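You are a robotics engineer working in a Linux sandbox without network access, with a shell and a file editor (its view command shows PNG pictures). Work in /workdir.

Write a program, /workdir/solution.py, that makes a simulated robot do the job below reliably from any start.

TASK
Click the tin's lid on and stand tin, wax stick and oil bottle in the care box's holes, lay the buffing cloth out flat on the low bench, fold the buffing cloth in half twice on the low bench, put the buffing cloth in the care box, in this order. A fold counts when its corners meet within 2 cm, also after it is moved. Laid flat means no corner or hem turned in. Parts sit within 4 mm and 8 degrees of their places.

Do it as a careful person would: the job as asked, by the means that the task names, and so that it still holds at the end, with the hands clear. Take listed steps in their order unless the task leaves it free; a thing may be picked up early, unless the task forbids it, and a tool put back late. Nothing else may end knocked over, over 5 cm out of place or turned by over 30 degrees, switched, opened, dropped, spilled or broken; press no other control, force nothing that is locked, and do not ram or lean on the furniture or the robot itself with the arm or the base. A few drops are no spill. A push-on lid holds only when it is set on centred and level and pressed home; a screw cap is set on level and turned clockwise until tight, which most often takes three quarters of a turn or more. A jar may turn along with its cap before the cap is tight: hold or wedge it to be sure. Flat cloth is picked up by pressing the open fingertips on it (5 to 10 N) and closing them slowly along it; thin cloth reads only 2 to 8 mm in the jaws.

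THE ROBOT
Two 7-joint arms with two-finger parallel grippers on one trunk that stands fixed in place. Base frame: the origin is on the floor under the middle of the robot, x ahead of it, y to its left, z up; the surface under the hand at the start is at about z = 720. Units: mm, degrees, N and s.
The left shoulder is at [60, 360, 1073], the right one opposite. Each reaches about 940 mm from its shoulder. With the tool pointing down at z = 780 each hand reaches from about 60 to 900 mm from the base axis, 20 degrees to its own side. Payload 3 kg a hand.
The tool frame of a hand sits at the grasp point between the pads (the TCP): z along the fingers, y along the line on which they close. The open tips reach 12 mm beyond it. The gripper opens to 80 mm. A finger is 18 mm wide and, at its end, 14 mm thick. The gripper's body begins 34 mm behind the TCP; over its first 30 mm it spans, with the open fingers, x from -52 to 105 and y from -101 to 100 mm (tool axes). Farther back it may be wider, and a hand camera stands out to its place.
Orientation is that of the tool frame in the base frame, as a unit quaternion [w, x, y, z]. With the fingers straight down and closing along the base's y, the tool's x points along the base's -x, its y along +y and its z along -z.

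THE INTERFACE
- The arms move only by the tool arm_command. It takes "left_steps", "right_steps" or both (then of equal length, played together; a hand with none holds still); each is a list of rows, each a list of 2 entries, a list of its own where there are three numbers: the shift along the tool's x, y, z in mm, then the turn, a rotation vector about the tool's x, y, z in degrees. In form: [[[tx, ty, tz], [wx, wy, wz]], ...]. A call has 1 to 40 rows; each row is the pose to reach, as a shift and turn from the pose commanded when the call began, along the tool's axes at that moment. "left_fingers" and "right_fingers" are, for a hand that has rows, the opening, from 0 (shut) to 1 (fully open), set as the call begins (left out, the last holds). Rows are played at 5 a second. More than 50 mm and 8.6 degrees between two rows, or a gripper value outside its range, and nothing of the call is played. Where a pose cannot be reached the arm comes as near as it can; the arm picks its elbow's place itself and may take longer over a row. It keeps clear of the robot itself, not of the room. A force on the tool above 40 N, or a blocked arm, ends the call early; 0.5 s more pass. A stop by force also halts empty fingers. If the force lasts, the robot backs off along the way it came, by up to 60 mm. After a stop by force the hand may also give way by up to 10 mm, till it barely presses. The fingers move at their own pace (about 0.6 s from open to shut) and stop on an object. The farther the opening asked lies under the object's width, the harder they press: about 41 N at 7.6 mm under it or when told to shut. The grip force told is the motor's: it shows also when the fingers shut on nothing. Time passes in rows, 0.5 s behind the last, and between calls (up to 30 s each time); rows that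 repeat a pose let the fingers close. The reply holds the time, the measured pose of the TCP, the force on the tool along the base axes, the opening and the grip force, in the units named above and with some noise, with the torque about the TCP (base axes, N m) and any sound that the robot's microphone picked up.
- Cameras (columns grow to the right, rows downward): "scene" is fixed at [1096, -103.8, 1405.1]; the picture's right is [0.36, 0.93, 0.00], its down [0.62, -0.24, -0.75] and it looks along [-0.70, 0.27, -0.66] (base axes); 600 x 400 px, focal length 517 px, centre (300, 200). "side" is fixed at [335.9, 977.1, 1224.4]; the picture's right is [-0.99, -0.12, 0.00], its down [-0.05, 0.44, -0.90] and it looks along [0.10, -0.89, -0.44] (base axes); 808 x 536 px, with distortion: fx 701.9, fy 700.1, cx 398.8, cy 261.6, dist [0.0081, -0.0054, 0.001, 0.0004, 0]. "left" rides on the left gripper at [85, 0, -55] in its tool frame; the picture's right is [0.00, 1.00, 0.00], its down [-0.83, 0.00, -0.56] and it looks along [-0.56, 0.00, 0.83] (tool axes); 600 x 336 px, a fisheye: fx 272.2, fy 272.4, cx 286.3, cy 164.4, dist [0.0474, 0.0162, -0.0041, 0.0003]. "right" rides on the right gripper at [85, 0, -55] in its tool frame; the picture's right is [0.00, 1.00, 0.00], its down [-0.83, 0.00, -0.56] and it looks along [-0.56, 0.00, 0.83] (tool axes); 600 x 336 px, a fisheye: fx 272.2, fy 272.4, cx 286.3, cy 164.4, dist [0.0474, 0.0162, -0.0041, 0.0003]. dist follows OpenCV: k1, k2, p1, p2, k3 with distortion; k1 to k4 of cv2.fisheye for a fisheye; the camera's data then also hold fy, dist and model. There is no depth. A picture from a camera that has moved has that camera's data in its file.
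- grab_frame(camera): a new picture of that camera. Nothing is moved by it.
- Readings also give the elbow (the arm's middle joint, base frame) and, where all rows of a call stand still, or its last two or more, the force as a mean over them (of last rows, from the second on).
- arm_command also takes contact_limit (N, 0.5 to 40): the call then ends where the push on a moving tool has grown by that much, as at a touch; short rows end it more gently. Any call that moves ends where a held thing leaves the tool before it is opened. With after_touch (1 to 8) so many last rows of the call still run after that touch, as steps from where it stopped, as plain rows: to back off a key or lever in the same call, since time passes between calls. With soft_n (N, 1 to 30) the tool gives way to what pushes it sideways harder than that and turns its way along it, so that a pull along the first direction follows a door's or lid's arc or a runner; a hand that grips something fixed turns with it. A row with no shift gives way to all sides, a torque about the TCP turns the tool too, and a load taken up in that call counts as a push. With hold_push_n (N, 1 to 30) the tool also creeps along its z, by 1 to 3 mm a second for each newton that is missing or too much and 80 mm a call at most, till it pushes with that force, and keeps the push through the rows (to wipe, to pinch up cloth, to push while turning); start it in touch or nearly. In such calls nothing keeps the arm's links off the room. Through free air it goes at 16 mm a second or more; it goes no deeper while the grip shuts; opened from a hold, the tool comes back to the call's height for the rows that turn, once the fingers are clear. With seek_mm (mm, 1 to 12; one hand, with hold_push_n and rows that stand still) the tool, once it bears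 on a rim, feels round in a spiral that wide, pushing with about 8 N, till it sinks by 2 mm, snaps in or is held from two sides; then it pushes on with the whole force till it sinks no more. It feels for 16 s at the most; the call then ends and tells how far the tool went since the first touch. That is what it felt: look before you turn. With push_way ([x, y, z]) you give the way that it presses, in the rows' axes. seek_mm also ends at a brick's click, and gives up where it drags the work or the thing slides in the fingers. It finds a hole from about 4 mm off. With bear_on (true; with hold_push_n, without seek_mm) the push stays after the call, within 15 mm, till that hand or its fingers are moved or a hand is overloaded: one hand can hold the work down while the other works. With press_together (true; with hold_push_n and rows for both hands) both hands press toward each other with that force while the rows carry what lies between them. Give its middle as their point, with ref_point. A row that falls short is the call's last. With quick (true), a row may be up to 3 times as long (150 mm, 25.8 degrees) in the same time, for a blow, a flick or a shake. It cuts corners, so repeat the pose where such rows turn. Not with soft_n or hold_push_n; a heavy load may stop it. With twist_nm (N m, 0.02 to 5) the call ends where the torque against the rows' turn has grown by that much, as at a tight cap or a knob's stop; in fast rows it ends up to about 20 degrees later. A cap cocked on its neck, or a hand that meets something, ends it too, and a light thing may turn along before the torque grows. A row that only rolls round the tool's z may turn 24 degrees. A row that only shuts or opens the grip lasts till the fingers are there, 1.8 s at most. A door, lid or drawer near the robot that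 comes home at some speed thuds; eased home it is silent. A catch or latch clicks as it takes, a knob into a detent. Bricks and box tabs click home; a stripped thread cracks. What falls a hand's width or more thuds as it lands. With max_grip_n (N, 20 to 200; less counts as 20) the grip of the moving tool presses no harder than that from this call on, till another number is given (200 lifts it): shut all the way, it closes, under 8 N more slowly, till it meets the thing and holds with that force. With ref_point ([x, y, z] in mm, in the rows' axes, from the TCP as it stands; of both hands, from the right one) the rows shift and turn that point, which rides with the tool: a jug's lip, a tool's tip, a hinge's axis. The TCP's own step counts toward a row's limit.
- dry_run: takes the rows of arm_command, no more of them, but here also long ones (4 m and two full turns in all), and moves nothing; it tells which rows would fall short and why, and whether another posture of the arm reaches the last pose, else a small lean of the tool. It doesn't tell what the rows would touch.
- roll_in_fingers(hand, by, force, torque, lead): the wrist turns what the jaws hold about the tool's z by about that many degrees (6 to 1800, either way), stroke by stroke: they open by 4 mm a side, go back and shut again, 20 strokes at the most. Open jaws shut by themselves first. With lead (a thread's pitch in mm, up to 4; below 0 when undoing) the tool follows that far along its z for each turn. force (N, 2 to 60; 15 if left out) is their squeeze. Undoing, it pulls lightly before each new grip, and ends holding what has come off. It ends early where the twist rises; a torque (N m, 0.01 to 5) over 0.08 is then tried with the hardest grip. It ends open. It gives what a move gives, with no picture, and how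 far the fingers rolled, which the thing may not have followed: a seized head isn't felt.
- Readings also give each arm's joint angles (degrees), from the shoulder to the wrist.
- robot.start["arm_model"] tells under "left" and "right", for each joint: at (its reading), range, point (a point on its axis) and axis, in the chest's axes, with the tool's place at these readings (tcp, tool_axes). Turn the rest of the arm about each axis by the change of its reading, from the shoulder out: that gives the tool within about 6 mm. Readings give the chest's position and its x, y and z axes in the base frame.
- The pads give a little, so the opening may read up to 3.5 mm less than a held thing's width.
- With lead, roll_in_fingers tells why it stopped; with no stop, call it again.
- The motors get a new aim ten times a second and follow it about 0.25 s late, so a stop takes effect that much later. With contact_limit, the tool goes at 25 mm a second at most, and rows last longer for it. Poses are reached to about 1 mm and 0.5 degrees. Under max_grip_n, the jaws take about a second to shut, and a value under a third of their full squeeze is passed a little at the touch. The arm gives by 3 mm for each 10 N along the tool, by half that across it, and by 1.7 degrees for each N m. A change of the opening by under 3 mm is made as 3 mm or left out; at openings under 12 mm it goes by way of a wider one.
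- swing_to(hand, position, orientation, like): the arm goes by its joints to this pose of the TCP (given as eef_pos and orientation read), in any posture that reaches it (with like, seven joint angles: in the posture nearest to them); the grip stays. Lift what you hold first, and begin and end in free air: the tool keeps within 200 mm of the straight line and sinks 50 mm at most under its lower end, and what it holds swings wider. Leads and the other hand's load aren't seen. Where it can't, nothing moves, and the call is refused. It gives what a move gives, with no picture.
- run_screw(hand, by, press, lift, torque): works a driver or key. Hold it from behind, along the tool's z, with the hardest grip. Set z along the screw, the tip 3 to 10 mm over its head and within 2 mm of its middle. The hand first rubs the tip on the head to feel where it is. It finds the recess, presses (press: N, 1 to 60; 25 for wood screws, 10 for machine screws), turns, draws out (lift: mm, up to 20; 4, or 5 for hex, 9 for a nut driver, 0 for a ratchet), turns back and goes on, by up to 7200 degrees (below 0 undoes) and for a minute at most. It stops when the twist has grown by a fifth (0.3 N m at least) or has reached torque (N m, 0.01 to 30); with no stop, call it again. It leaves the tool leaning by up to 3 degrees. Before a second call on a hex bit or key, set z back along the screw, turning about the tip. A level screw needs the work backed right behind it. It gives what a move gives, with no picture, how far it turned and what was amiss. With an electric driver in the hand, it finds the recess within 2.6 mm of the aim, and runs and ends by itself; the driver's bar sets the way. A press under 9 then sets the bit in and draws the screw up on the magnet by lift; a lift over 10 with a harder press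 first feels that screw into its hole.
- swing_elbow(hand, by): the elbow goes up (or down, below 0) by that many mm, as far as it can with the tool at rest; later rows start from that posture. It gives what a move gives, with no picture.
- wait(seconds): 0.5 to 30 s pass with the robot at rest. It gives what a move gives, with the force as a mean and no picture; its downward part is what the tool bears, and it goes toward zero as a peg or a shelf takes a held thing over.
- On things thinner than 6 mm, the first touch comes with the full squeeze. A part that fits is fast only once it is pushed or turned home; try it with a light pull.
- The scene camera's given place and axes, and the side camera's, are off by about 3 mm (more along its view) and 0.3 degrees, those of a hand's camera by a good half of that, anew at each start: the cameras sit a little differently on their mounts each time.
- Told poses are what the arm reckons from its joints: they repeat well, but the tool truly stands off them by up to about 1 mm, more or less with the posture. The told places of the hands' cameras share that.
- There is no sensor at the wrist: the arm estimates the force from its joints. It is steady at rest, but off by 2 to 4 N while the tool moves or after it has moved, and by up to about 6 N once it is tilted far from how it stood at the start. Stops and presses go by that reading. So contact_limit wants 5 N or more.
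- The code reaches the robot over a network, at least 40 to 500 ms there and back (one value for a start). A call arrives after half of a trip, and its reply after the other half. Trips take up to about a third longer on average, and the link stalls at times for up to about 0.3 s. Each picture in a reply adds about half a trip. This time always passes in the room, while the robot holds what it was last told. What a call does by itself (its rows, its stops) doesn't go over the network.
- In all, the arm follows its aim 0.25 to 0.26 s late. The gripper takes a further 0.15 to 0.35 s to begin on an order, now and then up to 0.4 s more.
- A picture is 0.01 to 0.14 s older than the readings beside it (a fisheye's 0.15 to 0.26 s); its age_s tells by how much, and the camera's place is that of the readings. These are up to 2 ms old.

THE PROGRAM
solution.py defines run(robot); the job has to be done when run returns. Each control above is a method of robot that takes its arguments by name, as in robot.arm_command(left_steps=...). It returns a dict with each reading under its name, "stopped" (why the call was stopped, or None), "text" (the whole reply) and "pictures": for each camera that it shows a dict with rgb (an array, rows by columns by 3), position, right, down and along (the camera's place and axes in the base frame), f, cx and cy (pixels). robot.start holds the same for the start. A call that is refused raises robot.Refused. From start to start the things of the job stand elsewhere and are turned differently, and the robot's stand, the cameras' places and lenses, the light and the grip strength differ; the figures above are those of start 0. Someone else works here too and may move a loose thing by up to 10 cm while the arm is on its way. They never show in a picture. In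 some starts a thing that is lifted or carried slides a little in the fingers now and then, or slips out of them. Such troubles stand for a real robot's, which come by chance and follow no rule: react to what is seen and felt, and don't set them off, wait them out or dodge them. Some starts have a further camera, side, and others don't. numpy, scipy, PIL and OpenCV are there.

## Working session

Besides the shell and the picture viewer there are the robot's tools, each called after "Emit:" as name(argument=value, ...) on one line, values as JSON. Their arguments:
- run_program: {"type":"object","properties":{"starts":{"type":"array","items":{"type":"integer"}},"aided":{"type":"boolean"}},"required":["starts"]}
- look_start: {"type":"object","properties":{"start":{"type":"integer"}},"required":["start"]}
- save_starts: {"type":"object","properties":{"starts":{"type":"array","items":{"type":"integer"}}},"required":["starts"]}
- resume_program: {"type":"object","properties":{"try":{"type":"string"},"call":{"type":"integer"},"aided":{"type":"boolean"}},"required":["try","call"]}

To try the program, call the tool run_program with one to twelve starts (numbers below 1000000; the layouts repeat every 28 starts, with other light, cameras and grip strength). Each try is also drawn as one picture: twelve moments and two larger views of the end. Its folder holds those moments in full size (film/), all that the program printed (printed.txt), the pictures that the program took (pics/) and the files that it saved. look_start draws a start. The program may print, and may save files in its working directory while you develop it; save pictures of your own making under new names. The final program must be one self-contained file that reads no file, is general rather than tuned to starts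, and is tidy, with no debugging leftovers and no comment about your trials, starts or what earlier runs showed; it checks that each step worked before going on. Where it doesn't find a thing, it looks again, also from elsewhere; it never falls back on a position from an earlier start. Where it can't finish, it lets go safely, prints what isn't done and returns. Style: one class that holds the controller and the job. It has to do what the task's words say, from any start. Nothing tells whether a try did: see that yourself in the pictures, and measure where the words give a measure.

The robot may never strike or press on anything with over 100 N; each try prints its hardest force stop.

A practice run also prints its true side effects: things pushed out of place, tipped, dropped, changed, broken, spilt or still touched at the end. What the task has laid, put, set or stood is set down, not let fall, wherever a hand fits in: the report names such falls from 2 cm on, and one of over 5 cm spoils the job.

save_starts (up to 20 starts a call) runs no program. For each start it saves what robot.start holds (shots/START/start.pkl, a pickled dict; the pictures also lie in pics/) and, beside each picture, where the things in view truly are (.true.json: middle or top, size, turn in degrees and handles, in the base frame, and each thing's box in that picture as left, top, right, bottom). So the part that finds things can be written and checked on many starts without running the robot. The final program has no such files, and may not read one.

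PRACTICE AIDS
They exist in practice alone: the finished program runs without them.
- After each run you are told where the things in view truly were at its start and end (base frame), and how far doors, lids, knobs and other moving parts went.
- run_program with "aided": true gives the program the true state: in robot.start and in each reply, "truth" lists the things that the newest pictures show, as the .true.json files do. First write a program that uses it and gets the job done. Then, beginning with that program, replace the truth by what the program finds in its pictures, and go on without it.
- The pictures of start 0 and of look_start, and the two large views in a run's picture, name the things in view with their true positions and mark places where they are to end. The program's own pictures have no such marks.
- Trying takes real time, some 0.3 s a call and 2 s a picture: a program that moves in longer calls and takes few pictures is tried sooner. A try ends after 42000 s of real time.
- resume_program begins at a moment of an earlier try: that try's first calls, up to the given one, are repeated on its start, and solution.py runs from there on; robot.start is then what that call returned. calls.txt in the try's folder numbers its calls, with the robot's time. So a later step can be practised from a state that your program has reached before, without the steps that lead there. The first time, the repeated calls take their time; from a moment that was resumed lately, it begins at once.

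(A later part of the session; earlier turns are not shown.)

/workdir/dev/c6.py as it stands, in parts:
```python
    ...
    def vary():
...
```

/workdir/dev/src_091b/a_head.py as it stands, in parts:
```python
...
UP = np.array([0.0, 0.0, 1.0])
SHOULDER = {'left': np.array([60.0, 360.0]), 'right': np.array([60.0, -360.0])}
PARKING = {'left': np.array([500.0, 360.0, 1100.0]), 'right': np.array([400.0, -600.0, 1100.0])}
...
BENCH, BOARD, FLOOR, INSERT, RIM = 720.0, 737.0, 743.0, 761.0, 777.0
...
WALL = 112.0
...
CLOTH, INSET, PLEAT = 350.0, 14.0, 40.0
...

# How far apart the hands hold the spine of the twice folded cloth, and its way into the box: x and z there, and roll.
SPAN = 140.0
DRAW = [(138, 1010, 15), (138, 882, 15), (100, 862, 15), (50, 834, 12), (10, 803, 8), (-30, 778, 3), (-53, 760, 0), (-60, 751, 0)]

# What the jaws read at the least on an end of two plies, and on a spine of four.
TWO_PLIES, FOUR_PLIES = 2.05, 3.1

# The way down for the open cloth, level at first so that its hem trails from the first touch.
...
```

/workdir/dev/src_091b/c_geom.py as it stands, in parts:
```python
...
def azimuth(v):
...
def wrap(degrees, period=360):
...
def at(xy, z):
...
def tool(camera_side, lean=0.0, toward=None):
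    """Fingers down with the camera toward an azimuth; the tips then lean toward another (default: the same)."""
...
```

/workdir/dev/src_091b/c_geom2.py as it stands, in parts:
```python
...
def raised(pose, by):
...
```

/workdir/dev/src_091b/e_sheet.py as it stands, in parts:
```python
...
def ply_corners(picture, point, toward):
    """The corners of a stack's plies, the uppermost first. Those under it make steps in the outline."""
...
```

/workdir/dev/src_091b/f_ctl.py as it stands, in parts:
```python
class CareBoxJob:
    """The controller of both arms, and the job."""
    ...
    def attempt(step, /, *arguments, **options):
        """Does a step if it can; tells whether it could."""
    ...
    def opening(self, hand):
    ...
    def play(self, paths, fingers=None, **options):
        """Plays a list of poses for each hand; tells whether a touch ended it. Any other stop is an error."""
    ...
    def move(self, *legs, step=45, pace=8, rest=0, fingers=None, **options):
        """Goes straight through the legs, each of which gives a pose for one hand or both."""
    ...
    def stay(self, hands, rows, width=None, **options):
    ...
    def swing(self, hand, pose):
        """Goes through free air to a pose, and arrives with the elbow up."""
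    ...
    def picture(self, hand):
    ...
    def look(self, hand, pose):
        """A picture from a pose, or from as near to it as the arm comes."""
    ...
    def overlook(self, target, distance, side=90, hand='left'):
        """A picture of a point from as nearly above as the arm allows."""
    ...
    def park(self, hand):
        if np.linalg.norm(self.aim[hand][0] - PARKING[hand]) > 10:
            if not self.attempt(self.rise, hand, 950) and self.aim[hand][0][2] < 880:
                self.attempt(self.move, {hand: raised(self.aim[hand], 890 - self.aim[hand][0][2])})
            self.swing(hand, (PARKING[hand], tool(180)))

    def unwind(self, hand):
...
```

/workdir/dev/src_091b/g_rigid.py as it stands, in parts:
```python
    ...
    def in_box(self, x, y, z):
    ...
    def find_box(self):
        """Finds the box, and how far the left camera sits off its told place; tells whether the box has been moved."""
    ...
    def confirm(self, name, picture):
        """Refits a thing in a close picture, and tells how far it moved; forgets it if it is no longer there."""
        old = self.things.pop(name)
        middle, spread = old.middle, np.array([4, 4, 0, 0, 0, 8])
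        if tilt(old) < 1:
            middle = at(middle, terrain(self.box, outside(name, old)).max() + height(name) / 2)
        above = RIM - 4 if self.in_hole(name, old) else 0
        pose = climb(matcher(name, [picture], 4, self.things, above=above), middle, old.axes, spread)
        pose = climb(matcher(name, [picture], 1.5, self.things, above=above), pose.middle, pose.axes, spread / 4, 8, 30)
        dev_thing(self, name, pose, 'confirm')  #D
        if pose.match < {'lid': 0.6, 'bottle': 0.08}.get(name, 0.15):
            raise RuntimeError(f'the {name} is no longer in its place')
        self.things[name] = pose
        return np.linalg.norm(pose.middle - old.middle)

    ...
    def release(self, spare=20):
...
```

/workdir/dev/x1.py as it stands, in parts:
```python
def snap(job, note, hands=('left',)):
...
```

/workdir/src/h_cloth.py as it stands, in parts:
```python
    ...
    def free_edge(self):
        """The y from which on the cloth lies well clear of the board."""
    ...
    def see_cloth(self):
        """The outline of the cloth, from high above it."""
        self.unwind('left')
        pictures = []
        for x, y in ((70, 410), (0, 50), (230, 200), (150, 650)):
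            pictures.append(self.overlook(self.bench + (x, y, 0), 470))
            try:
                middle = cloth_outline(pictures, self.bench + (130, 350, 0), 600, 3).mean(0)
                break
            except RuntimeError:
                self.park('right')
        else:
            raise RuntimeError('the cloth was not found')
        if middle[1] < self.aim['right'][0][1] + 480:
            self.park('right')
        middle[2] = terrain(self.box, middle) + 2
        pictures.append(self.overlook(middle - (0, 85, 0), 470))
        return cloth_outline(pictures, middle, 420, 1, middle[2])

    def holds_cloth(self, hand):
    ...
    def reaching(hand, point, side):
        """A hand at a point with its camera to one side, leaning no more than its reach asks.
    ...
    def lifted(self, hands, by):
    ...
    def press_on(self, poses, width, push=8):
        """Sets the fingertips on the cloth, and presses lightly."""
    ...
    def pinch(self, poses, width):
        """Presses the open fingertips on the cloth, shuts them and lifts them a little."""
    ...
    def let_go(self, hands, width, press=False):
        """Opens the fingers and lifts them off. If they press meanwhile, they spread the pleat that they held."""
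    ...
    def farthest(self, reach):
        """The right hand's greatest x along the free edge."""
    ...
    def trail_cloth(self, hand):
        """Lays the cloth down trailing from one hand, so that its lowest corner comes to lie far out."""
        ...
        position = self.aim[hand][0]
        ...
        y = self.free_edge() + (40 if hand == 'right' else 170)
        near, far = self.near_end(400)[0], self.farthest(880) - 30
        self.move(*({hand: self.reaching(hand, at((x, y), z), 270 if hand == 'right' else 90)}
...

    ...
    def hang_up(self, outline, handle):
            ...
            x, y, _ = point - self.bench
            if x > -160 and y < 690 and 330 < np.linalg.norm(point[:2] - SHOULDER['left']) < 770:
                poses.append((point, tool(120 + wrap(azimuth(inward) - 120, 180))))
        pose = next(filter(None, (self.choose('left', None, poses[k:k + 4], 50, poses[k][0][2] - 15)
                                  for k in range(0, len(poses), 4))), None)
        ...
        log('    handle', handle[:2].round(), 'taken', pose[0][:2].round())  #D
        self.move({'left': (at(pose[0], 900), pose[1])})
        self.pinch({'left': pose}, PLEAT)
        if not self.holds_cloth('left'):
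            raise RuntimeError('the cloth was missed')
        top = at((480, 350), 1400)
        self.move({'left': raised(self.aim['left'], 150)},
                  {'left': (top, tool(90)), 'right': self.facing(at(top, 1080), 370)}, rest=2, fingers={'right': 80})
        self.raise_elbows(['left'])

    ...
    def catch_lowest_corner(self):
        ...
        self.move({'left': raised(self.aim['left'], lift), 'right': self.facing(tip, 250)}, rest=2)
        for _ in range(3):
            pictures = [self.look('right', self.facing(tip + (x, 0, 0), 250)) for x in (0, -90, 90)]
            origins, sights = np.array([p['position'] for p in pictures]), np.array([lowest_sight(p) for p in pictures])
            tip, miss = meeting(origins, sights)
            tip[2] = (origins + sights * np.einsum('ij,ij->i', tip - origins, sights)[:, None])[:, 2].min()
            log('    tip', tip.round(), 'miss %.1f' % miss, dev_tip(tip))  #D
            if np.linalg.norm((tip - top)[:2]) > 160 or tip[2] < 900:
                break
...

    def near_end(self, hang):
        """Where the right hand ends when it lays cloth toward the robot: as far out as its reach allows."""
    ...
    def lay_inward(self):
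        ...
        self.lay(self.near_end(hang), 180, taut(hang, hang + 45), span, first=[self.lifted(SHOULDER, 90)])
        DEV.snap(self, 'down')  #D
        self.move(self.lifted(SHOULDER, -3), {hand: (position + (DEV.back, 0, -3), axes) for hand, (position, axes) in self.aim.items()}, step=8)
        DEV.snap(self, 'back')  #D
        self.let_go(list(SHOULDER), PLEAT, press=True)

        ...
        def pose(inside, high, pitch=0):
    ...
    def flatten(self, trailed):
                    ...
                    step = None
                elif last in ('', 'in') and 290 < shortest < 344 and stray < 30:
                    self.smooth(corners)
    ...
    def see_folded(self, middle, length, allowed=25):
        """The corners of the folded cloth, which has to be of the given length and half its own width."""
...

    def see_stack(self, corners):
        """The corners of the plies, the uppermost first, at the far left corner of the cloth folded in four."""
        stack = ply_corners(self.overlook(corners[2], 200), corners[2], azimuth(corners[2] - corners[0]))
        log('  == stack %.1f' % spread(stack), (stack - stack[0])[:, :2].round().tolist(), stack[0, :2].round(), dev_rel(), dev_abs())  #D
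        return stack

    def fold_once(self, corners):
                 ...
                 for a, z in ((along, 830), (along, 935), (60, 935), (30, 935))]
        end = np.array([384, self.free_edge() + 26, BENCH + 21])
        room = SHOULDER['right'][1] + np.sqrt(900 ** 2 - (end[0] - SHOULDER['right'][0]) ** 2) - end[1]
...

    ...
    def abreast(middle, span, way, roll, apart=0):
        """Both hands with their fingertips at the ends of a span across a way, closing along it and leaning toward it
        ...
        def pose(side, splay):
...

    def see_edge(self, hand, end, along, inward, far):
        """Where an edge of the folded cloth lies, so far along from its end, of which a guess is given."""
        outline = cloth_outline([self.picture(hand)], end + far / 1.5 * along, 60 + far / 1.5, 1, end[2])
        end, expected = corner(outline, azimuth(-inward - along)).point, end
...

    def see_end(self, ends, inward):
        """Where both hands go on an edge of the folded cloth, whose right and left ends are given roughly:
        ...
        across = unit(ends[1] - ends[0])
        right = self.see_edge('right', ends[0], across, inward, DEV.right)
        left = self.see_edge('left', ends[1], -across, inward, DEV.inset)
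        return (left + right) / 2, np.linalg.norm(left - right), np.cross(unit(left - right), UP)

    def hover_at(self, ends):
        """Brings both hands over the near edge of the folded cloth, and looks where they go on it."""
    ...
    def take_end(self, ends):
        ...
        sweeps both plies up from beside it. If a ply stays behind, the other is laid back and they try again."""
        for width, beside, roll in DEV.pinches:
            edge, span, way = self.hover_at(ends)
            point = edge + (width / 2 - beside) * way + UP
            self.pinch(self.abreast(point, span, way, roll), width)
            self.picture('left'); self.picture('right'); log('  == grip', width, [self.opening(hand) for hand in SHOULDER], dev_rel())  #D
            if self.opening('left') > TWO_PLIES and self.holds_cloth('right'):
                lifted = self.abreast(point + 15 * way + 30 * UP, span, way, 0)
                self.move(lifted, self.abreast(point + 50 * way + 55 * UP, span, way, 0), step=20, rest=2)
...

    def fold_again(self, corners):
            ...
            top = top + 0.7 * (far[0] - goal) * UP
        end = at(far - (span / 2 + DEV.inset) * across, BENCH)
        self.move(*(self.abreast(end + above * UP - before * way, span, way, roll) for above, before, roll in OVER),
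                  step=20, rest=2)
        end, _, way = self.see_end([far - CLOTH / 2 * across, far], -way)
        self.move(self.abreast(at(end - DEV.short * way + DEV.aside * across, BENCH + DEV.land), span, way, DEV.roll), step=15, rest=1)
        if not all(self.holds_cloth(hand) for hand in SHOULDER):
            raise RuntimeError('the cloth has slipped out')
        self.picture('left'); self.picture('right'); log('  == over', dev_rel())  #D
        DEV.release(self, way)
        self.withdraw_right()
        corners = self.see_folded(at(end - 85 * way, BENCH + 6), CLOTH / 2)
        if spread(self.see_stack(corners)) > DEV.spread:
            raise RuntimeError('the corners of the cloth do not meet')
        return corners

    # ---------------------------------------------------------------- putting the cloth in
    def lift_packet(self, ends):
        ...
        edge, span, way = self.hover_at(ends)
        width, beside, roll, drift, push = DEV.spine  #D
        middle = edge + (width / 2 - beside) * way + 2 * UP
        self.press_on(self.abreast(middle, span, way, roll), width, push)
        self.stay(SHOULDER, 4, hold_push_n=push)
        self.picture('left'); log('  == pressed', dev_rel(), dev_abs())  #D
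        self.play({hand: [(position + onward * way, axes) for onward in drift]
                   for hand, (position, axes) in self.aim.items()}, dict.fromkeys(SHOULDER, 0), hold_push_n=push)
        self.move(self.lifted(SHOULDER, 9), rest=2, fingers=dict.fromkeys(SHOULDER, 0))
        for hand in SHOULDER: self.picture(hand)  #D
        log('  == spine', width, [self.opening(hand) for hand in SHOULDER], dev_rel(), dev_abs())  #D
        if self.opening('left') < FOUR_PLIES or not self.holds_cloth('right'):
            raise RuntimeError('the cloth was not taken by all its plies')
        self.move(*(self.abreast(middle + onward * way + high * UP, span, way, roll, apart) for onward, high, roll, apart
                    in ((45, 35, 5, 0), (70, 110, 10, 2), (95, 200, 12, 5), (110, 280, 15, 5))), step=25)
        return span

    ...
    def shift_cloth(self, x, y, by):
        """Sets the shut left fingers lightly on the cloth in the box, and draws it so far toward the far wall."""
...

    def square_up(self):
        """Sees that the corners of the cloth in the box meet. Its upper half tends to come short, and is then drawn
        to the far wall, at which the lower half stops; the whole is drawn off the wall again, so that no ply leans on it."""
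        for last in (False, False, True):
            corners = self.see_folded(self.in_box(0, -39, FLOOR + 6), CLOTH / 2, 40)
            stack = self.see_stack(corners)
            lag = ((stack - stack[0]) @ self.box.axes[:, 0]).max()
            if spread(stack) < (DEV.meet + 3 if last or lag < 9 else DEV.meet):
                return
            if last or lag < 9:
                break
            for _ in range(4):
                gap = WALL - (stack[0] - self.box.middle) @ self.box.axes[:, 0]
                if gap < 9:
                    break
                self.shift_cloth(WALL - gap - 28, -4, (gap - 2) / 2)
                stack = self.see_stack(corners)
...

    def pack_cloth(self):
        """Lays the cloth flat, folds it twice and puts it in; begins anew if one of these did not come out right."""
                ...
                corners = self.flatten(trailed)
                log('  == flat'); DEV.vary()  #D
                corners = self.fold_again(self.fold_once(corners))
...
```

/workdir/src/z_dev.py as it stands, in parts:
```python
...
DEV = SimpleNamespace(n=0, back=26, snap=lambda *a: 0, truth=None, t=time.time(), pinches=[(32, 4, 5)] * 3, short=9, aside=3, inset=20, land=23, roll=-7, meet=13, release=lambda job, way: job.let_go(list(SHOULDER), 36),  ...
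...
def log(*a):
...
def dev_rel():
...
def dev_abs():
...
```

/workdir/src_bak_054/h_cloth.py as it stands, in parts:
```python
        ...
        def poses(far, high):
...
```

```bash
cd /workdir && cp -r src dev/src_092 && python - <<'E'
import re
def sub(path, pairs):
    s=open(path).read()
    for a,b in pairs:
        assert s.count(a)==1, (path, s.count(a), a)
        s=s.replace(a,b)
    open(path,'w').write(s)

sub('src/a_head.py', [
("""# What the jaws read at the least on an end of two plies, and on a spine of four.
TWO_PLIES, FOUR_PLIES = 2.05, 3.1
""","""# How far from the ends of an edge of the folded cloth the hands take it.
MARGIN = {'left': 20.0, 'right': 8.0}

# What the jaws read at the least on a spine of four plies.
FOUR_PLIES = 3.1
"""),
])

sub('src/f_ctl.py', [
("""            self.swing(hand, (PARKING[hand], tool(180)))
""","""            if not self.attempt(self.swing, hand, (PARKING[hand], tool(180))):
                self.move({hand: (PARKING[hand], tool(180))})
"""),
])

sub('src/g_rigid.py', [
("{'lid': 0.6, 'bottle': 0.08}.get(name, 0.15)", "{'lid': 0.6, 'bottle': 0.06}.get(name, 0.08)"),
])

sub('src/h_cloth.py', [
# see_cloth
("""        pictures = []
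        for x, y in ((70, 410), (0, 50), (230, 200), (150, 650)):
            pictures.append(self.overlook(self.bench + (x, y, 0), 470))
            try:
                middle = cloth_outline(pictures, self.bench + (130, 350, 0), 600, 3).mean(0)
""","""        pictures, top = [], self.bench + (130, 350, 0)
        for x, y in ((70, 410), (0, 50), (230, 200), (150, 650)):
            pictures.append(self.overlook(self.bench + (x, y, 0), 470))
            try:
                middle = cloth_outline(pictures, top, (335, 600), 3).mean(0)
"""),
("""        return cloth_outline(pictures, middle, 420, 1, middle[2])
""","""        return cloth_outline(pictures, np.array([top[0], middle[1]]), (335, 420), 1, middle[2])
"""),
# trail
("near, far = self.near_end(400)[0], self.farthest(880) - 30", "near, far = max(self.near_end(400)[0], 400), self.farthest(880) - 30"),
# hang_up
("""            if x > -160 and y < 690 and 330 < np.linalg.norm(point[:2] - SHOULDER['left']) < 770:
                poses.append((point, tool(120 + wrap(azimuth(inward) - 120, 180))))
""","""            if x > -160 and y < 690 and 290 < np.linalg.norm(point[:2] - SHOULDER['left']) < 800:
                poses.append(self.reaching('left', point, 120 + wrap(azimuth(inward) - 120, 180)))
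"""),
("""        self.move({'left': (at(pose[0], 900), pose[1])})
        self.pinch({'left': pose}, PLEAT)
""","""        self.move({'left': self.reaching('left', at(pose[0], 900), azimuth(pose[1][:, 0]))})
        self.pinch({'left': pose}, PLEAT)
"""),
("""        self.move({'left': raised(self.aim['left'], 150)},
                  {'left': (top""","""        self.move({'left': self.reaching('left', pose[0] + 165 * UP, azimuth(pose[1][:, 0]))},
                  {'left': (top"""),
# lay_inward
("""        DEV.snap(self, 'down')  #D
        self.move(self.lifted(SHOULDER, -3), {hand: (position + (DEV.back, 0, -3), axes) for hand, (position, axes) in self.aim.items()}, step=8)
        DEV.snap(self, 'back')  #D
""","""        back = {hand: (position + (24, 0, -3), axes) for hand, (position, axes) in self.aim.items()}
        self.move(self.lifted(SHOULDER, -3), back, step=8)
"""),
("290 < shortest < 344", "272 < shortest < 344"),
# fold_once
("end = np.array([384,", "end = np.array([410,"),
# see_stack
('''    def see_stack(self, corners):
        """The corners of the plies, the uppermost first, at the far left corner of the cloth folded in four."""
        stack = ply_corners(self.overlook(corners[2], 200), corners[2], azimuth(corners[2] - corners[0]))
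''','''    def see_stack(self, corners, side=90):
        """The corners of the plies, the uppermost first, at the far left corner of the cloth folded in four."""
        stack = ply_corners(self.overlook(corners[2], 200, side), corners[2], azimuth(corners[2] - corners[0]))
'''),
# see_end
("""        right = self.see_edge('right', ends[0], across, inward, DEV.right)
        left = self.see_edge('left', ends[1], -across, inward, DEV.inset)
""","""        left = self.see_edge('left', ends[1], -across, inward)
        try:
            right = self.see_edge('right', ends[0], across, inward)
        except RuntimeError:
            log('    right end unseen')  #D
            right = left - (CLOTH / 2 - sum(MARGIN.values())) * across
"""),
('''    def see_edge(self, hand, end, along, inward, far):
        """Where an edge of the folded cloth lies, so far along from its end, of which a guess is given."""
''','''    def see_edge(self, hand, end, along, inward):
        """Where a hand goes on an edge of the folded cloth, near an end of which a guess is given."""
        far = MARGIN[hand]
'''),
# take_end
("""        for width, beside, roll in DEV.pinches:
            edge, span, way = self.hover_at(ends)
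            point = edge + (width / 2 - beside) * way + UP
            self.pinch(self.abreast(point, span, way, roll), width)
            self.picture('left'); self.picture('right'); log('  == grip', width, [self.opening(hand) for hand in SHOULDER], dev_rel())  #D
            if self.opening('left') > TWO_PLIES and self.holds_cloth('right'):
""","""        for _ in range(3):
            edge, span, way = self.hover_at(ends)
            point = edge + 12 * way + UP
            self.pinch(self.abreast(point, span, way, 5), 32)
            log('  == grip', [self.opening(hand) for hand in SHOULDER], dev_rel())  #D
            if all(self.holds_cloth(hand) for hand in SHOULDER):
"""),
# fold_again
("end = at(far - (span / 2 + DEV.inset) * across, BENCH)", "end = at(far - (span / 2 + MARGIN['left']) * across, BENCH)"),
("""        end, _, way = self.see_end([far - CLOTH / 2 * across, far], -way)
        self.move(self.abreast(at(end - DEV.short * way + DEV.aside * across, BENCH + DEV.land), span, way, DEV.roll), step=15, rest=1)
""","""        end, width, way = self.see_end([far - CLOTH / 2 * across, far], -way)
        lower = end + (width / 2 + MARGIN['left']) * np.cross(UP, way)
        self.move(self.abreast(at(end - 13 * way + 3 * across, BENCH + 23), span, way, -7), step=15, rest=1)
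"""),
("""        self.picture('left'); self.picture('right'); log('  == over', dev_rel())  #D
        DEV.release(self, way)
""","""        self.picture('left'); log('  == over', dev_rel(), lower.round())  #D
        self.let_go(list(SHOULDER), 36)
"""),
("""        if spread(self.see_stack(corners)) > DEV.spread:
            raise RuntimeError('the corners of the cloth do not meet')
        return corners
""","""        if all(spread(np.vstack([self.see_stack(corners, side), lower])) > 17.5 for side in (90, 130)):
            raise RuntimeError('the corners of the cloth do not meet')
        return corners
"""),
# lift_packet
("""        width, beside, roll, drift, push = DEV.spine  #D
        middle = edge + (width / 2 - beside) * way + 2 * UP
        self.press_on(self.abreast(middle, span, way, roll), width, push)
        self.stay(SHOULDER, 4, hold_push_n=push)
        self.picture('left'); log('  == pressed', dev_rel(), dev_abs())  #D
        self.play({hand: [(position + onward * way, axes) for onward in drift]
                   for hand, (position, axes) in self.aim.items()}, dict.fromkeys(SHOULDER, 0), hold_push_n=push)
""","""        middle = edge + 19 * way + 2 * UP
        self.press_on(self.abreast(middle, span, way, 3.5), 48, 9)
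        self.stay(SHOULDER, 4, hold_push_n=9)
        self.play({hand: [(position + onward * way, axes) for onward in (0, 7, 14, 20)]
                   for hand, (position, axes) in self.aim.items()}, dict.fromkeys(SHOULDER, 0), hold_push_n=9)
"""),
("""        for hand in SHOULDER: self.picture(hand)  #D
        log('  == spine', width, [self""","""        self.picture('left'); log('  == spine', [self"""),
("""        self.move(*(self.abreast(middle + onward * way + high * UP, span, way, roll, apart) for onward, high, roll, apart
                    in ((45, 35, 5, 0), (70, 110, 10, 2), (95, 200, 12, 5), (110, 280, 15, 5))), step=25)
""","""        cramped = max(430 - middle[0], 0)
        self.move(*(self.abreast(middle + (onward + cramped * min(high / 150, 1)) * way + high * UP, span, way, roll, apart)
                    for onward, high, roll, apart in LIFT), step=25)
"""),
])
s=open('src/h_cloth.py').read()
a=s.index('    def square_up(self):'); b=s.index('    def pack_cloth(self):')
s=s[:a]+'''    def square_up(self):
        """Sees that the corners of the cloth in the box meet. Its upper half tends to come short, and is then drawn
        to the far wall, at which the lower half stops."""
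        corners = self.see_folded(self.in_box(0, -39, FLOOR + 6), CLOTH / 2, 15.5)
        stack = self.see_stack(corners)
        aside = np.ptp(stack @ self.box.axes[:, 1])
        for _ in range(4):
            gap = WALL - (stack[0] - self.box.middle) @ self.box.axes[:, 0]
            if spread(stack) < 12 or gap < 9 or aside > 15.5:
                break
            self.shift_cloth(WALL - gap - 28, -4, (gap - 2) / 2)
            stack = self.see_stack(corners)
        if aside > 15.5 or spread(stack) > 16:
            raise RuntimeError('the corners of the cloth do not meet')

'''+s[b:]
s=s.replace("log('  == flat'); DEV.vary()  #D","log('  == flat')  #D")
open('src/h_cloth.py','w').write(s)
sub('src/a_head.py', [
("""# How far apart the hands hold the spine of the twice folded cloth, and its way into the box: x and z there, and roll.
SPAN = 140.0
""","""# How far apart the hands hold the spine of the twice folded cloth; its way up from the bench (advance, height, roll
# and the wrists' lean apart), and its way into the box (x and z there, and roll).
SPAN = 140.0
LIFT = [(45, 35, 5, 0), (70, 110, 10, 2), (95, 200, 12, 5), (110, 280, 15, 5)]
"""),
])
E
grep -n "DEV\." src/[a-i]_*.py; sed -n 1,12p src/e_sheet.py | grep -n reach; grep -n "middle\[:2\] - reach" src/e_sheet.py
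cat > dev/air.py <<'E'


def run(robot):
    global cloth_outline, corner, spread
    job = CareBoxJob(robot); J = CareBoxJob
    job.find_box(); DEV.cloth = 1
    fe = job.free_edge()
    cloth_outline = lambda pictures, middle, *a, **k: np.array(middle, float)
    corner = lambda o, t: SimpleNamespace(point=o, clean=True)
    J.picture = lambda self, hand: None
    J.holds_cloth = lambda self, hand: True
    J.opening = lambda self, hand: 5
    J.ply_stays = lambda *a: False
    J.see_edge = lambda self, hand, end, along, inward: end + MARGIN[hand] * along
    def folded(self, middle, length, allowed=25):
        self.overlook(middle - (0, 30, 0), 240 + length / 2)
        return middle + np.array([(-length / 2, -87, 0), (-length / 2, 87, 0), (length / 2, 87, 0), (length / 2, -87, 0)])
    def stack(self, corners, side=90):
        self.overlook(corners[2], 200, side); return corners[[2, 2]]
    J.see_folded, J.see_stack = folded, stack
    spread = lambda p: 0
    x = job.near_end(302)[0] - 35
    flat = np.array([(x, fe, 722), (x, fe + 350, 722), (x + 350, fe + 350, 722), (x + 350, fe, 722)], float)
    def stage(name, f, *a):
        log('  == STAGE', name)
        try: return f(*a)
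        except RuntimeError as e:
            log('ERROR', name, e); job.attempt(job.move, job.lifted(SHOULDER, 60)); job.attempt(job.withdraw_right)
    job.overlook(flat.mean(0) - (0, 85, 0), 470)
    c = stage('fold1', job.fold_once, flat)
    if c is None: c = folded(job, at((572, fe + 94), 723), 350)
    c = stage('fold2', job.fold_again, c)
    if c is None: c = folded(job, at((min(job.farthest(825), 560) - 85, fe + 94), 726), 175)
    job.park('right')
    for side in (235, 145, 55): job.look('left', (job.in_box(5, 116, INSERT + 150), tool(side)))
    stage('box', job.put_in_box, c)
    c = stage('look', folded, job, job.in_box(0, -39, FLOOR + 6), 175)
    stage('stack', stack, job, c)
    stage('jog', job.shift_cloth, 50, -4, 10)
    stage('stack', stack, job, c)
    job.park('right'); job.park('left')
E
dev/build.sh dev/air.py && python dev/names.py
```

```text
src/h_cloth.py:409:            DEV.enough()  #D
src/h_cloth.py:641:        DEV.cloth = 1  #D
src/h_cloth.py:652:                DEV.enough()  #D
15:    plane = grid(middle[:2] - reach, middle[:2] + reach, z, step)
missing attrs set() unused methods set()
unused globals {'run', 'traceback'}
```

Emit:
run_program(starts=[0,2,3,4,5,6,8,9,11,17], aided=true)

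```text
start 0: the program ran to its end; ended at 200 s after 76 calls; force stops 1, the hardest at 40 N; side effects: none; picture: runs/093_start0/film.png
truly, at the start (base frame, mm): polish tin middle [378.0, 172.0, 754.0], turned -50.0 degrees; wax stick middle [545.0, 138.0, 768.0], turned -82.0 degrees; oil bottle middle [600.0, 138.0, 783.0], turned -90.0 degrees; polish lid middle [488.0, 138.0, 743.0], turned -90.0 degrees; buffing cloth middle [473.0, 325.0, 741.0], its own corners [[433.0, 428.0, 721.0], [475.0, 312.0, 721.0], [546.0, 234.0, 721.0], [396.0, 324.0, 721.0]], 22% lying open; low bench top [633.0, 340.0, 720.0], turned -90.0 degrees; care box top [500.0, -119.0, 743.0], turned -90.0 degrees; care box middle [500.0, -80.0, 757.0], turned -90.0 degrees; care kit board middle [500.0, -30.0, 735.0], turned -90.0 degrees
truly, at the end (base frame, mm): polish tin middle [394.0, 169.0, 754.0], turned -53.0 degrees; wax stick middle [551.0, 110.0, 747.0], turned -84.0 degrees; oil bottle middle [582.0, 105.0, 773.0], turned -48.0 degrees; polish lid middle [488.0, 138.0, 743.0], turned -90.0 degrees; buffing cloth middle [556.0, 18.0, 771.0], its own corners [[579.0, 81.0, 814.0], [527.0, 182.0, 721.0], [632.0, 56.0, 721.0], [537.0, -37.0, 746.0]], 37% lying open; low bench top [633.0, 340.0, 720.0], turned -90.0 degrees; care box top [500.0, -119.0, 743.0], turned -90.0 degrees
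truly, parts that move: first castor wheel turns from 0 (shut) to 360 (open) degrees: -0 at the start, -0 to -0 on the way, -0 at the end; first castor fork turns from 0 (shut) to 360 (open) degrees: 0 at the start, 0 to 0 on the way, 0 at the end

start 2: the program ran to its end; ended at 167 s after 61 calls; force stops 3, the hardest at 54 N; side effects: care tin is still touched; picture: runs/093_start2/film.png
truly, at the start (base frame, mm): polish tin middle [387.0, 305.0, 747.0], turned 119.0 degrees; wax stick middle [545.0, 238.0, 768.0], turned -82.0 degrees; oil bottle middle [600.0, 238.0, 783.0], turned -90.0 degrees; polish lid middle [488.0, 238.0, 743.0], turned -90.0 degrees; buffing cloth middle [499.0, 516.0, 742.0], its own corners [[466.0, 628.0, 721.0], [497.0, 487.0, 721.0], [589.0, 458.0, 774.0], [418.0, 545.0, 721.0]], 18% lying open; low bench top [633.0, 440.0, 720.0], turned -90.0 degrees; care box top [500.0, -19.0, 743.0], turned -90.0 degrees; care box middle [500.0, 20.0, 757.0], turned -90.0 degrees; care kit board middle [500.0, 70.0, 735.0], turned -90.0 degrees
truly, at the end (base frame, mm): polish tin middle [382.0, -600.0, 1108.0], turned 126.0 degrees; wax stick middle [545.0, 238.0, 768.0], turned -82.0 degrees; oil bottle middle [600.0, 238.0, 783.0], turned -90.0 degrees; polish lid middle [488.0, 238.0, 743.0], turned -90.0 degrees; buffing cloth middle [499.0, 516.0, 741.0], its own corners [[466.0, 628.0, 721.0], [497.0, 487.0, 721.0], [590.0, 471.0, 771.0], [418.0, 546.0, 721.0]], 19% lying open; low bench top [633.0, 440.0, 720.0], turned -90.0 degrees; care box top [501.0, -19.0, 743.0], turned -90.0 degrees
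truly, parts that move: first castor wheel turns from 0 (shut) to 360 (open) degrees: -0 at the start, -0 to -0 on the way, -0 at the end; first castor fork turns from 0 (shut) to 360 (open) degrees: 0 at the start, 0 to 0 on the way, 0 at the end

start 3: the program ran to its end; ended at 170 s after 74 calls; force stops 1, the hardest at 40 N; side effects: none; picture: runs/093_start3/film.png
truly, at the start (base frame, mm): polish tin middle [410.0, 188.0, 754.0], turned -90.0 degrees; wax stick middle [322.0, 234.0, 730.0], turned 25.0 degrees; oil bottle middle [600.0, 188.0, 783.0], turned -90.0 degrees; polish lid middle [488.0, 188.0, 743.0], turned -90.0 degrees; buffing cloth middle [558.0, 426.0, 739.0], its own corners [[560.0, 554.0, 735.0], [554.0, 419.0, 721.0], [558.0, 301.0, 721.0], [495.0, 477.0, 721.0]], 27% lying open; low bench top [632.0, 390.0, 720.0], turned -90.0 degrees; care box top [500.0, -69.0, 743.0], turned -90.0 degrees; care box middle [500.0, -30.0, 757.0], turned -90.0 degrees; care kit board middle [500.0, 20.0, 735.0], turned -90.0 degrees
truly, at the end (base frame, mm): polish tin middle [411.0, 190.0, 754.0], turned -89.0 degrees; wax stick middle [322.0, 234.0, 730.0], turned 25.0 degrees; oil bottle middle [600.0, 188.0, 783.0], turned -90.0 degrees; polish lid middle [488.0, 188.0, 743.0], turned -90.0 degrees; buffing cloth middle [561.0, 423.0, 736.0], its own corners [[569.0, 556.0, 749.0], [556.0, 419.0, 721.0], [551.0, 288.0, 721.0], [483.0, 484.0, 721.0]], 28% lying open; low bench top [632.0, 390.0, 720.0], turned -90.0 degrees; care box top [500.0, -69.0, 743.0], turned -90.0 degrees
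truly, parts that move: first castor wheel turns from 0 (shut) to 360 (open) degrees: -0 at the start, -0 to -0 on the way, -0 at the end; first castor fork turns from 0 (shut) to 360 (open) degrees: 0 at the start, 0 to 0 on the way, 0 at the end

start 4: the program ran to its end; ended at 135 s after 58 calls; force stops 2, the hardest at 51 N; side effects: none; picture: runs/093_start4/film.png
truly, at the start (base frame, mm): polish tin middle [343.0, 223.0, 746.0], turned 2.0 degrees; wax stick middle [495.0, 138.0, 768.0], turned -82.0 degrees; oil bottle middle [550.0, 138.0, 783.0], turned -90.0 degrees; polish lid middle [438.0, 138.0, 743.0], turned -90.0 degrees; buffing cloth middle [469.0, 338.0, 743.0], its own corners [[430.0, 453.0, 723.0], [473.0, 330.0, 721.0], [519.0, 229.0, 721.0], [374.0, 350.0, 722.0]], 25% lying open; low bench top [583.0, 340.0, 720.0], turned -90.0 degrees; care box top [450.0, -119.0, 743.0], turned -90.0 degrees; care box middle [450.0, -80.0, 757.0], turned -90.0 degrees; care kit board middle [450.0, -30.0, 735.0], turned -90.0 degrees
truly, at the end (base frame, mm): polish tin middle [345.0, 224.0, 746.0], turned -1.0 degrees; wax stick middle [495.0, 138.0, 768.0], turned -82.0 degrees; oil bottle middle [563.0, 109.0, 773.0], turned -148.0 degrees; polish lid middle [438.0, 138.0, 743.0], turned -90.0 degrees; buffing cloth middle [515.0, -101.0, 759.0], its own corners [[550.0, 48.0, 778.0], [565.0, -9.0, 721.0], [587.0, -227.0, 772.0], [365.0, -68.0, 745.0]], 42% lying open; low bench top [583.0, 340.0, 720.0], turned -90.0 degrees; care box top [450.0, -119.0, 743.0], turned -90.0 degrees

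start 5: the program ran to its end; ended at 163 s after 75 calls; force stops 4, the hardest at 40 N; side effects: none; picture: runs/093_start5/film.png
truly, at the start (base frame, mm): polish tin middle [360.0, 38.0, 754.0], turned -90.0 degrees; wax stick middle [495.0, 38.0, 768.0], turned -82.0 degrees; oil bottle middle [550.0, 38.0, 783.0], turned -90.0 degrees; polish lid middle [438.0, 38.0, 743.0], turned -90.0 degrees; buffing cloth middle [526.0, 285.0, 745.0], its own corners [[498.0, 404.0, 721.0], [531.0, 267.0, 721.0], [600.0, 194.0, 723.0], [431.0, 278.0, 721.0]], 19% lying open; low bench top [583.0, 240.0, 720.0], turned -90.0 degrees; care box top [450.0, -219.0, 743.0], turned -90.0 degrees; care box middle [450.0, -180.0, 757.0], turned -90.0 degrees; care kit board middle [450.0, -130.0, 735.0], turned -90.0 degrees
truly, at the end (base frame, mm): polish tin middle [360.0, 38.0, 754.0], turned -90.0 degrees; wax stick middle [495.0, 38.0, 768.0], turned -82.0 degrees; oil bottle middle [572.0, 58.0, 783.0], turned -95.0 degrees; polish lid middle [438.0, 38.0, 743.0], turned -90.0 degrees; buffing cloth middle [536.0, 280.0, 740.0], its own corners [[517.0, 414.0, 721.0], [532.0, 268.0, 721.0], [613.0, 167.0, 723.0], [433.0, 253.0, 721.0]], 21% lying open; low bench top [583.0, 240.0, 720.0], turned -90.0 degrees; care box top [451.0, -220.0, 743.0], turned -90.0 degrees
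truly, parts that move: first castor wheel turns from 0 (shut) to 360 (open) degrees: -0 at the start, -0 to -0 on the way, -0 at the end; first castor fork turns from 0 (shut) to 360 (open) degrees: 0 at the start, 0 to 0 on the way, 0 at the end

start 6: the program ran to its end; ended at 157 s after 67 calls; force stops 2, the hardest at 46 N; side effects: none; picture: runs/093_start6/film.png
truly, at the start (base frame, mm): polish tin middle [396.0, 135.0, 754.0], turned 100.0 degrees; wax stick middle [545.0, 88.0, 768.0], turned -82.0 degrees; oil bottle middle [600.0, 88.0, 783.0], turned -90.0 degrees; polish lid middle [488.0, 88.0, 743.0], turned -90.0 degrees; buffing cloth middle [485.0, 311.0, 738.0], its own corners [[448.0, 430.0, 721.0], [479.0, 294.0, 721.0], [560.0, 192.0, 721.0], [391.0, 324.0, 721.0]], 25% lying open; low bench top [633.0, 290.0, 720.0], turned -90.0 degrees; care box top [500.0, -169.0, 743.0], turned -90.0 degrees; care box middle [500.0, -130.0, 757.0], turned -90.0 degrees; care kit board middle [500.0, -80.0, 735.0], turned -90.0 degrees
truly, at the end (base frame, mm): polish tin middle [415.0, 123.0, 754.0], turned 92.0 degrees; wax stick middle [539.0, 128.0, 747.0], turned 85.0 degrees; oil bottle middle [600.0, 88.0, 783.0], turned -91.0 degrees; polish lid middle [488.0, 88.0, 743.0], turned -90.0 degrees; buffing cloth middle [549.0, -142.0, 758.0], its own corners [[645.0, -134.0, 750.0], [631.0, -85.0, 721.0], [489.0, -271.0, 806.0], [576.0, -129.0, 766.0]], 35% lying open; low bench top [633.0, 290.0, 720.0], turned -90.0 degrees; care box top [500.0, -169.0, 743.0], turned -90.0 degrees

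start 8: the program ran to its end; ended at 171 s after 74 calls; force stops 4, the hardest at 40 N; side effects: none; picture: runs/093_start8/film.png
truly, at the start (base frame, mm): polish tin middle [360.0, 188.0, 754.0], turned -90.0 degrees; wax stick middle [495.0, 188.0, 768.0], turned -82.0 degrees; oil bottle middle [550.0, 188.0, 783.0], turned -90.0 degrees; polish lid middle [438.0, 188.0, 743.0], turned -90.0 degrees; buffing cloth middle [530.0, 415.0, 745.0], its own corners [[518.0, 526.0, 721.0], [538.0, 404.0, 721.0], [570.0, 290.0, 722.0], [439.0, 441.0, 721.0]], 17% lying open; low bench top [582.0, 390.0, 720.0], turned -90.0 degrees; care box top [450.0, -69.0, 743.0], turned -90.0 degrees; care box middle [450.0, -30.0, 757.0], turned -90.0 degrees; care kit board middle [450.0, 20.0, 735.0], turned -90.0 degrees; folded orange t-shirt middle [470.0, 861.0, 749.0], turned -89.0 degrees; folded orange t-shirt middle [476.0, 853.0, 729.0], turned -91.0 degrees
truly, at the end (base frame, mm): polish tin middle [360.0, 188.0, 754.0], turned -90.0 degrees; wax stick middle [495.0, 188.0, 768.0], turned -82.0 degrees; oil bottle middle [558.0, 194.0, 783.0], turned -89.0 degrees; polish lid middle [438.0, 188.0, 743.0], turned -90.0 degrees; buffing cloth middle [538.0, 416.0, 741.0], its own corners [[518.0, 526.0, 721.0], [538.0, 405.0, 721.0], [530.0, 264.0, 721.0], [445.0, 442.0, 721.0]], 17% lying open; low bench top [582.0, 390.0, 720.0], turned -90.0 degrees; care box top [450.0, -69.0, 743.0], turned -90.0 degrees
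truly, parts that move: first castor wheel turns from 0 (shut) to 360 (open) degrees: -0 at the start, -0 to -0 on the way, -0 at the end; first castor fork turns from 0 (shut) to 360 (open) degrees: 0 at the start, 0 to 0 on the way, 0 at the end

start 9: the program ran to its end; ended at 196 s after 72 calls; force stops 0; side effects: none; picture: runs/093_start9/film.png
truly, at the start (base frame, mm): polish tin middle [341.0, 258.0, 754.0], turned -16.0 degrees; wax stick middle [495.0, 238.0, 768.0], turned -82.0 degrees; oil bottle middle [550.0, 238.0, 783.0], turned -90.0 degrees; polish lid middle [438.0, 238.0, 743.0], turned -90.0 degrees; buffing cloth middle [447.0, 422.0, 740.0], its own corners [[417.0, 558.0, 721.0], [459.0, 417.0, 721.0], [501.0, 314.0, 721.0], [376.0, 438.0, 721.0]], 26% lying open; low bench top [582.0, 440.0, 720.0], turned -90.0 degrees; care box top [450.0, -19.0, 743.0], turned -90.0 degrees; care box middle [450.0, 20.0, 757.0], turned -90.0 degrees; care kit board middle [450.0, 70.0, 735.0], turned -90.0 degrees
truly, at the end (base frame, mm): polish tin middle [341.0, 258.0, 754.0], turned -16.0 degrees; wax stick middle [495.0, 238.0, 768.0], turned -81.0 degrees; oil bottle middle [550.0, 238.0, 783.0], turned -90.0 degrees; polish lid middle [438.0, 238.0, 743.0], turned -90.0 degrees; buffing cloth middle [465.0, 51.0, 765.0], its own corners [[478.0, 125.0, 762.0], [484.0, 78.0, 794.0], [400.0, 117.0, 789.0], [573.0, -10.0, 812.0]], 25% lying open; low bench top [582.0, 440.0, 720.0], turned -90.0 degrees; care box top [450.0, -19.0, 743.0], turned -90.0 degrees
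truly, parts that move: first castor wheel turns from 0 (shut) to 360 (open) degrees: -0 at the start, -0 to -0 on the way, -0 at the end; first castor fork turns from 0 (shut) to 360 (open) degrees: 0 at the start, 0 to 0 on the way, 0 at the end

start 11: the program ran to its end; ended at 167 s after 70 calls; force stops 0; side effects: none; picture: runs/093_start11/film.png
truly, at the start (base frame, mm): polish tin middle [350.0, 126.0, 754.0], turned 21.0 degrees; wax stick middle [495.0, 88.0, 768.0], turned -82.0 degrees; oil bottle middle [550.0, 88.0, 783.0], turned -90.0 degrees; polish lid middle [438.0, 88.0, 743.0], turned -90.0 degrees; buffing cloth middle [489.0, 269.0, 746.0], its own corners [[442.0, 369.0, 729.0], [496.0, 264.0, 721.0], [560.0, 146.0, 721.0], [393.0, 271.0, 727.0]], 19% lying open; low bench top [582.0, 290.0, 720.0], turned -90.0 degrees; care box top [450.0, -169.0, 743.0], turned -90.0 degrees; care box middle [450.0, -130.0, 757.0], turned -90.0 degrees; care kit board middle [450.0, -80.0, 735.0], turned -90.0 degrees; folded orange t-shirt middle [470.0, 761.0, 749.0], turned -89.0 degrees; folded orange t-shirt middle [476.0, 753.0, 729.0], turned -91.0 degrees
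truly, at the end (base frame, mm): polish tin middle [350.0, 125.0, 754.0], turned 21.0 degrees; wax stick middle [495.0, 88.0, 768.0], turned -82.0 degrees; oil bottle middle [595.0, -109.0, 763.0], turned -153.0 degrees; polish lid middle [438.0, 88.0, 743.0], turned -90.0 degrees; buffing cloth middle [548.0, -82.0, 764.0], its own corners [[631.0, -115.0, 721.0], [626.0, -114.0, 721.0], [471.0, -164.0, 748.0], [560.0, -111.0, 757.0]], 29% lying open; low bench top [582.0, 290.0, 720.0], turned -90.0 degrees; care box top [450.0, -169.0, 743.0], turned -90.0 degrees
truly, parts that move: first castor wheel turns from 0 (shut) to 360 (open) degrees: -0 at the start, -0 to -0 on the way, -0 at the end; first castor fork turns from 0 (shut) to 360 (open) degrees: 0 at the start, 0 to 0 on the way, 0 at the end

start 17: the program ran to its end; ended at 153 s after 66 calls; force stops 5, the hardest at 50 N; side effects: none; picture: runs/093_start17/film.png
truly, at the start (base frame, mm): polish tin middle [407.0, 68.0, 754.0], turned -90.0 degrees; wax stick middle [545.0, 38.0, 768.0], turned -82.0 degrees; oil bottle middle [600.0, 38.0, 783.0], turned -90.0 degrees; polish lid middle [488.0, 38.0, 743.0], turned -90.0 degrees; buffing cloth middle [485.0, 270.0, 738.0], its own corners [[451.0, 365.0, 721.0], [489.0, 250.0, 721.0], [615.0, 134.0, 721.0], [400.0, 308.0, 721.0]], 27% lying open; low bench top [633.0, 240.0, 720.0], turned -90.0 degrees; care box top [500.0, -219.0, 743.0], turned -90.0 degrees; care box middle [500.0, -180.0, 757.0], turned -90.0 degrees; care kit board middle [500.0, -130.0, 735.0], turned -90.0 degrees
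truly, at the end (base frame, mm): polish tin middle [433.0, 14.0, 754.0], turned -88.0 degrees; wax stick middle [545.0, 38.0, 768.0], turned -82.0 degrees; oil bottle middle [600.0, 38.0, 783.0], turned -90.0 degrees; polish lid middle [488.0, 38.0, 743.0], turned -90.0 degrees; buffing cloth middle [484.0, 270.0, 736.0], its own corners [[451.0, 367.0, 721.0], [492.0, 250.0, 721.0], [615.0, 134.0, 721.0], [375.0, 309.0, 721.0]], 29% lying open; low bench top [633.0, 240.0, 720.0], turned -90.0 degrees; care box top [501.0, -220.0, 743.0], turned -90.0 degrees
truly, parts that move: first castor wheel turns from 0 (shut) to 360 (open) degrees: -0 at the start, -0 to -0 on the way, -0 at the end
```

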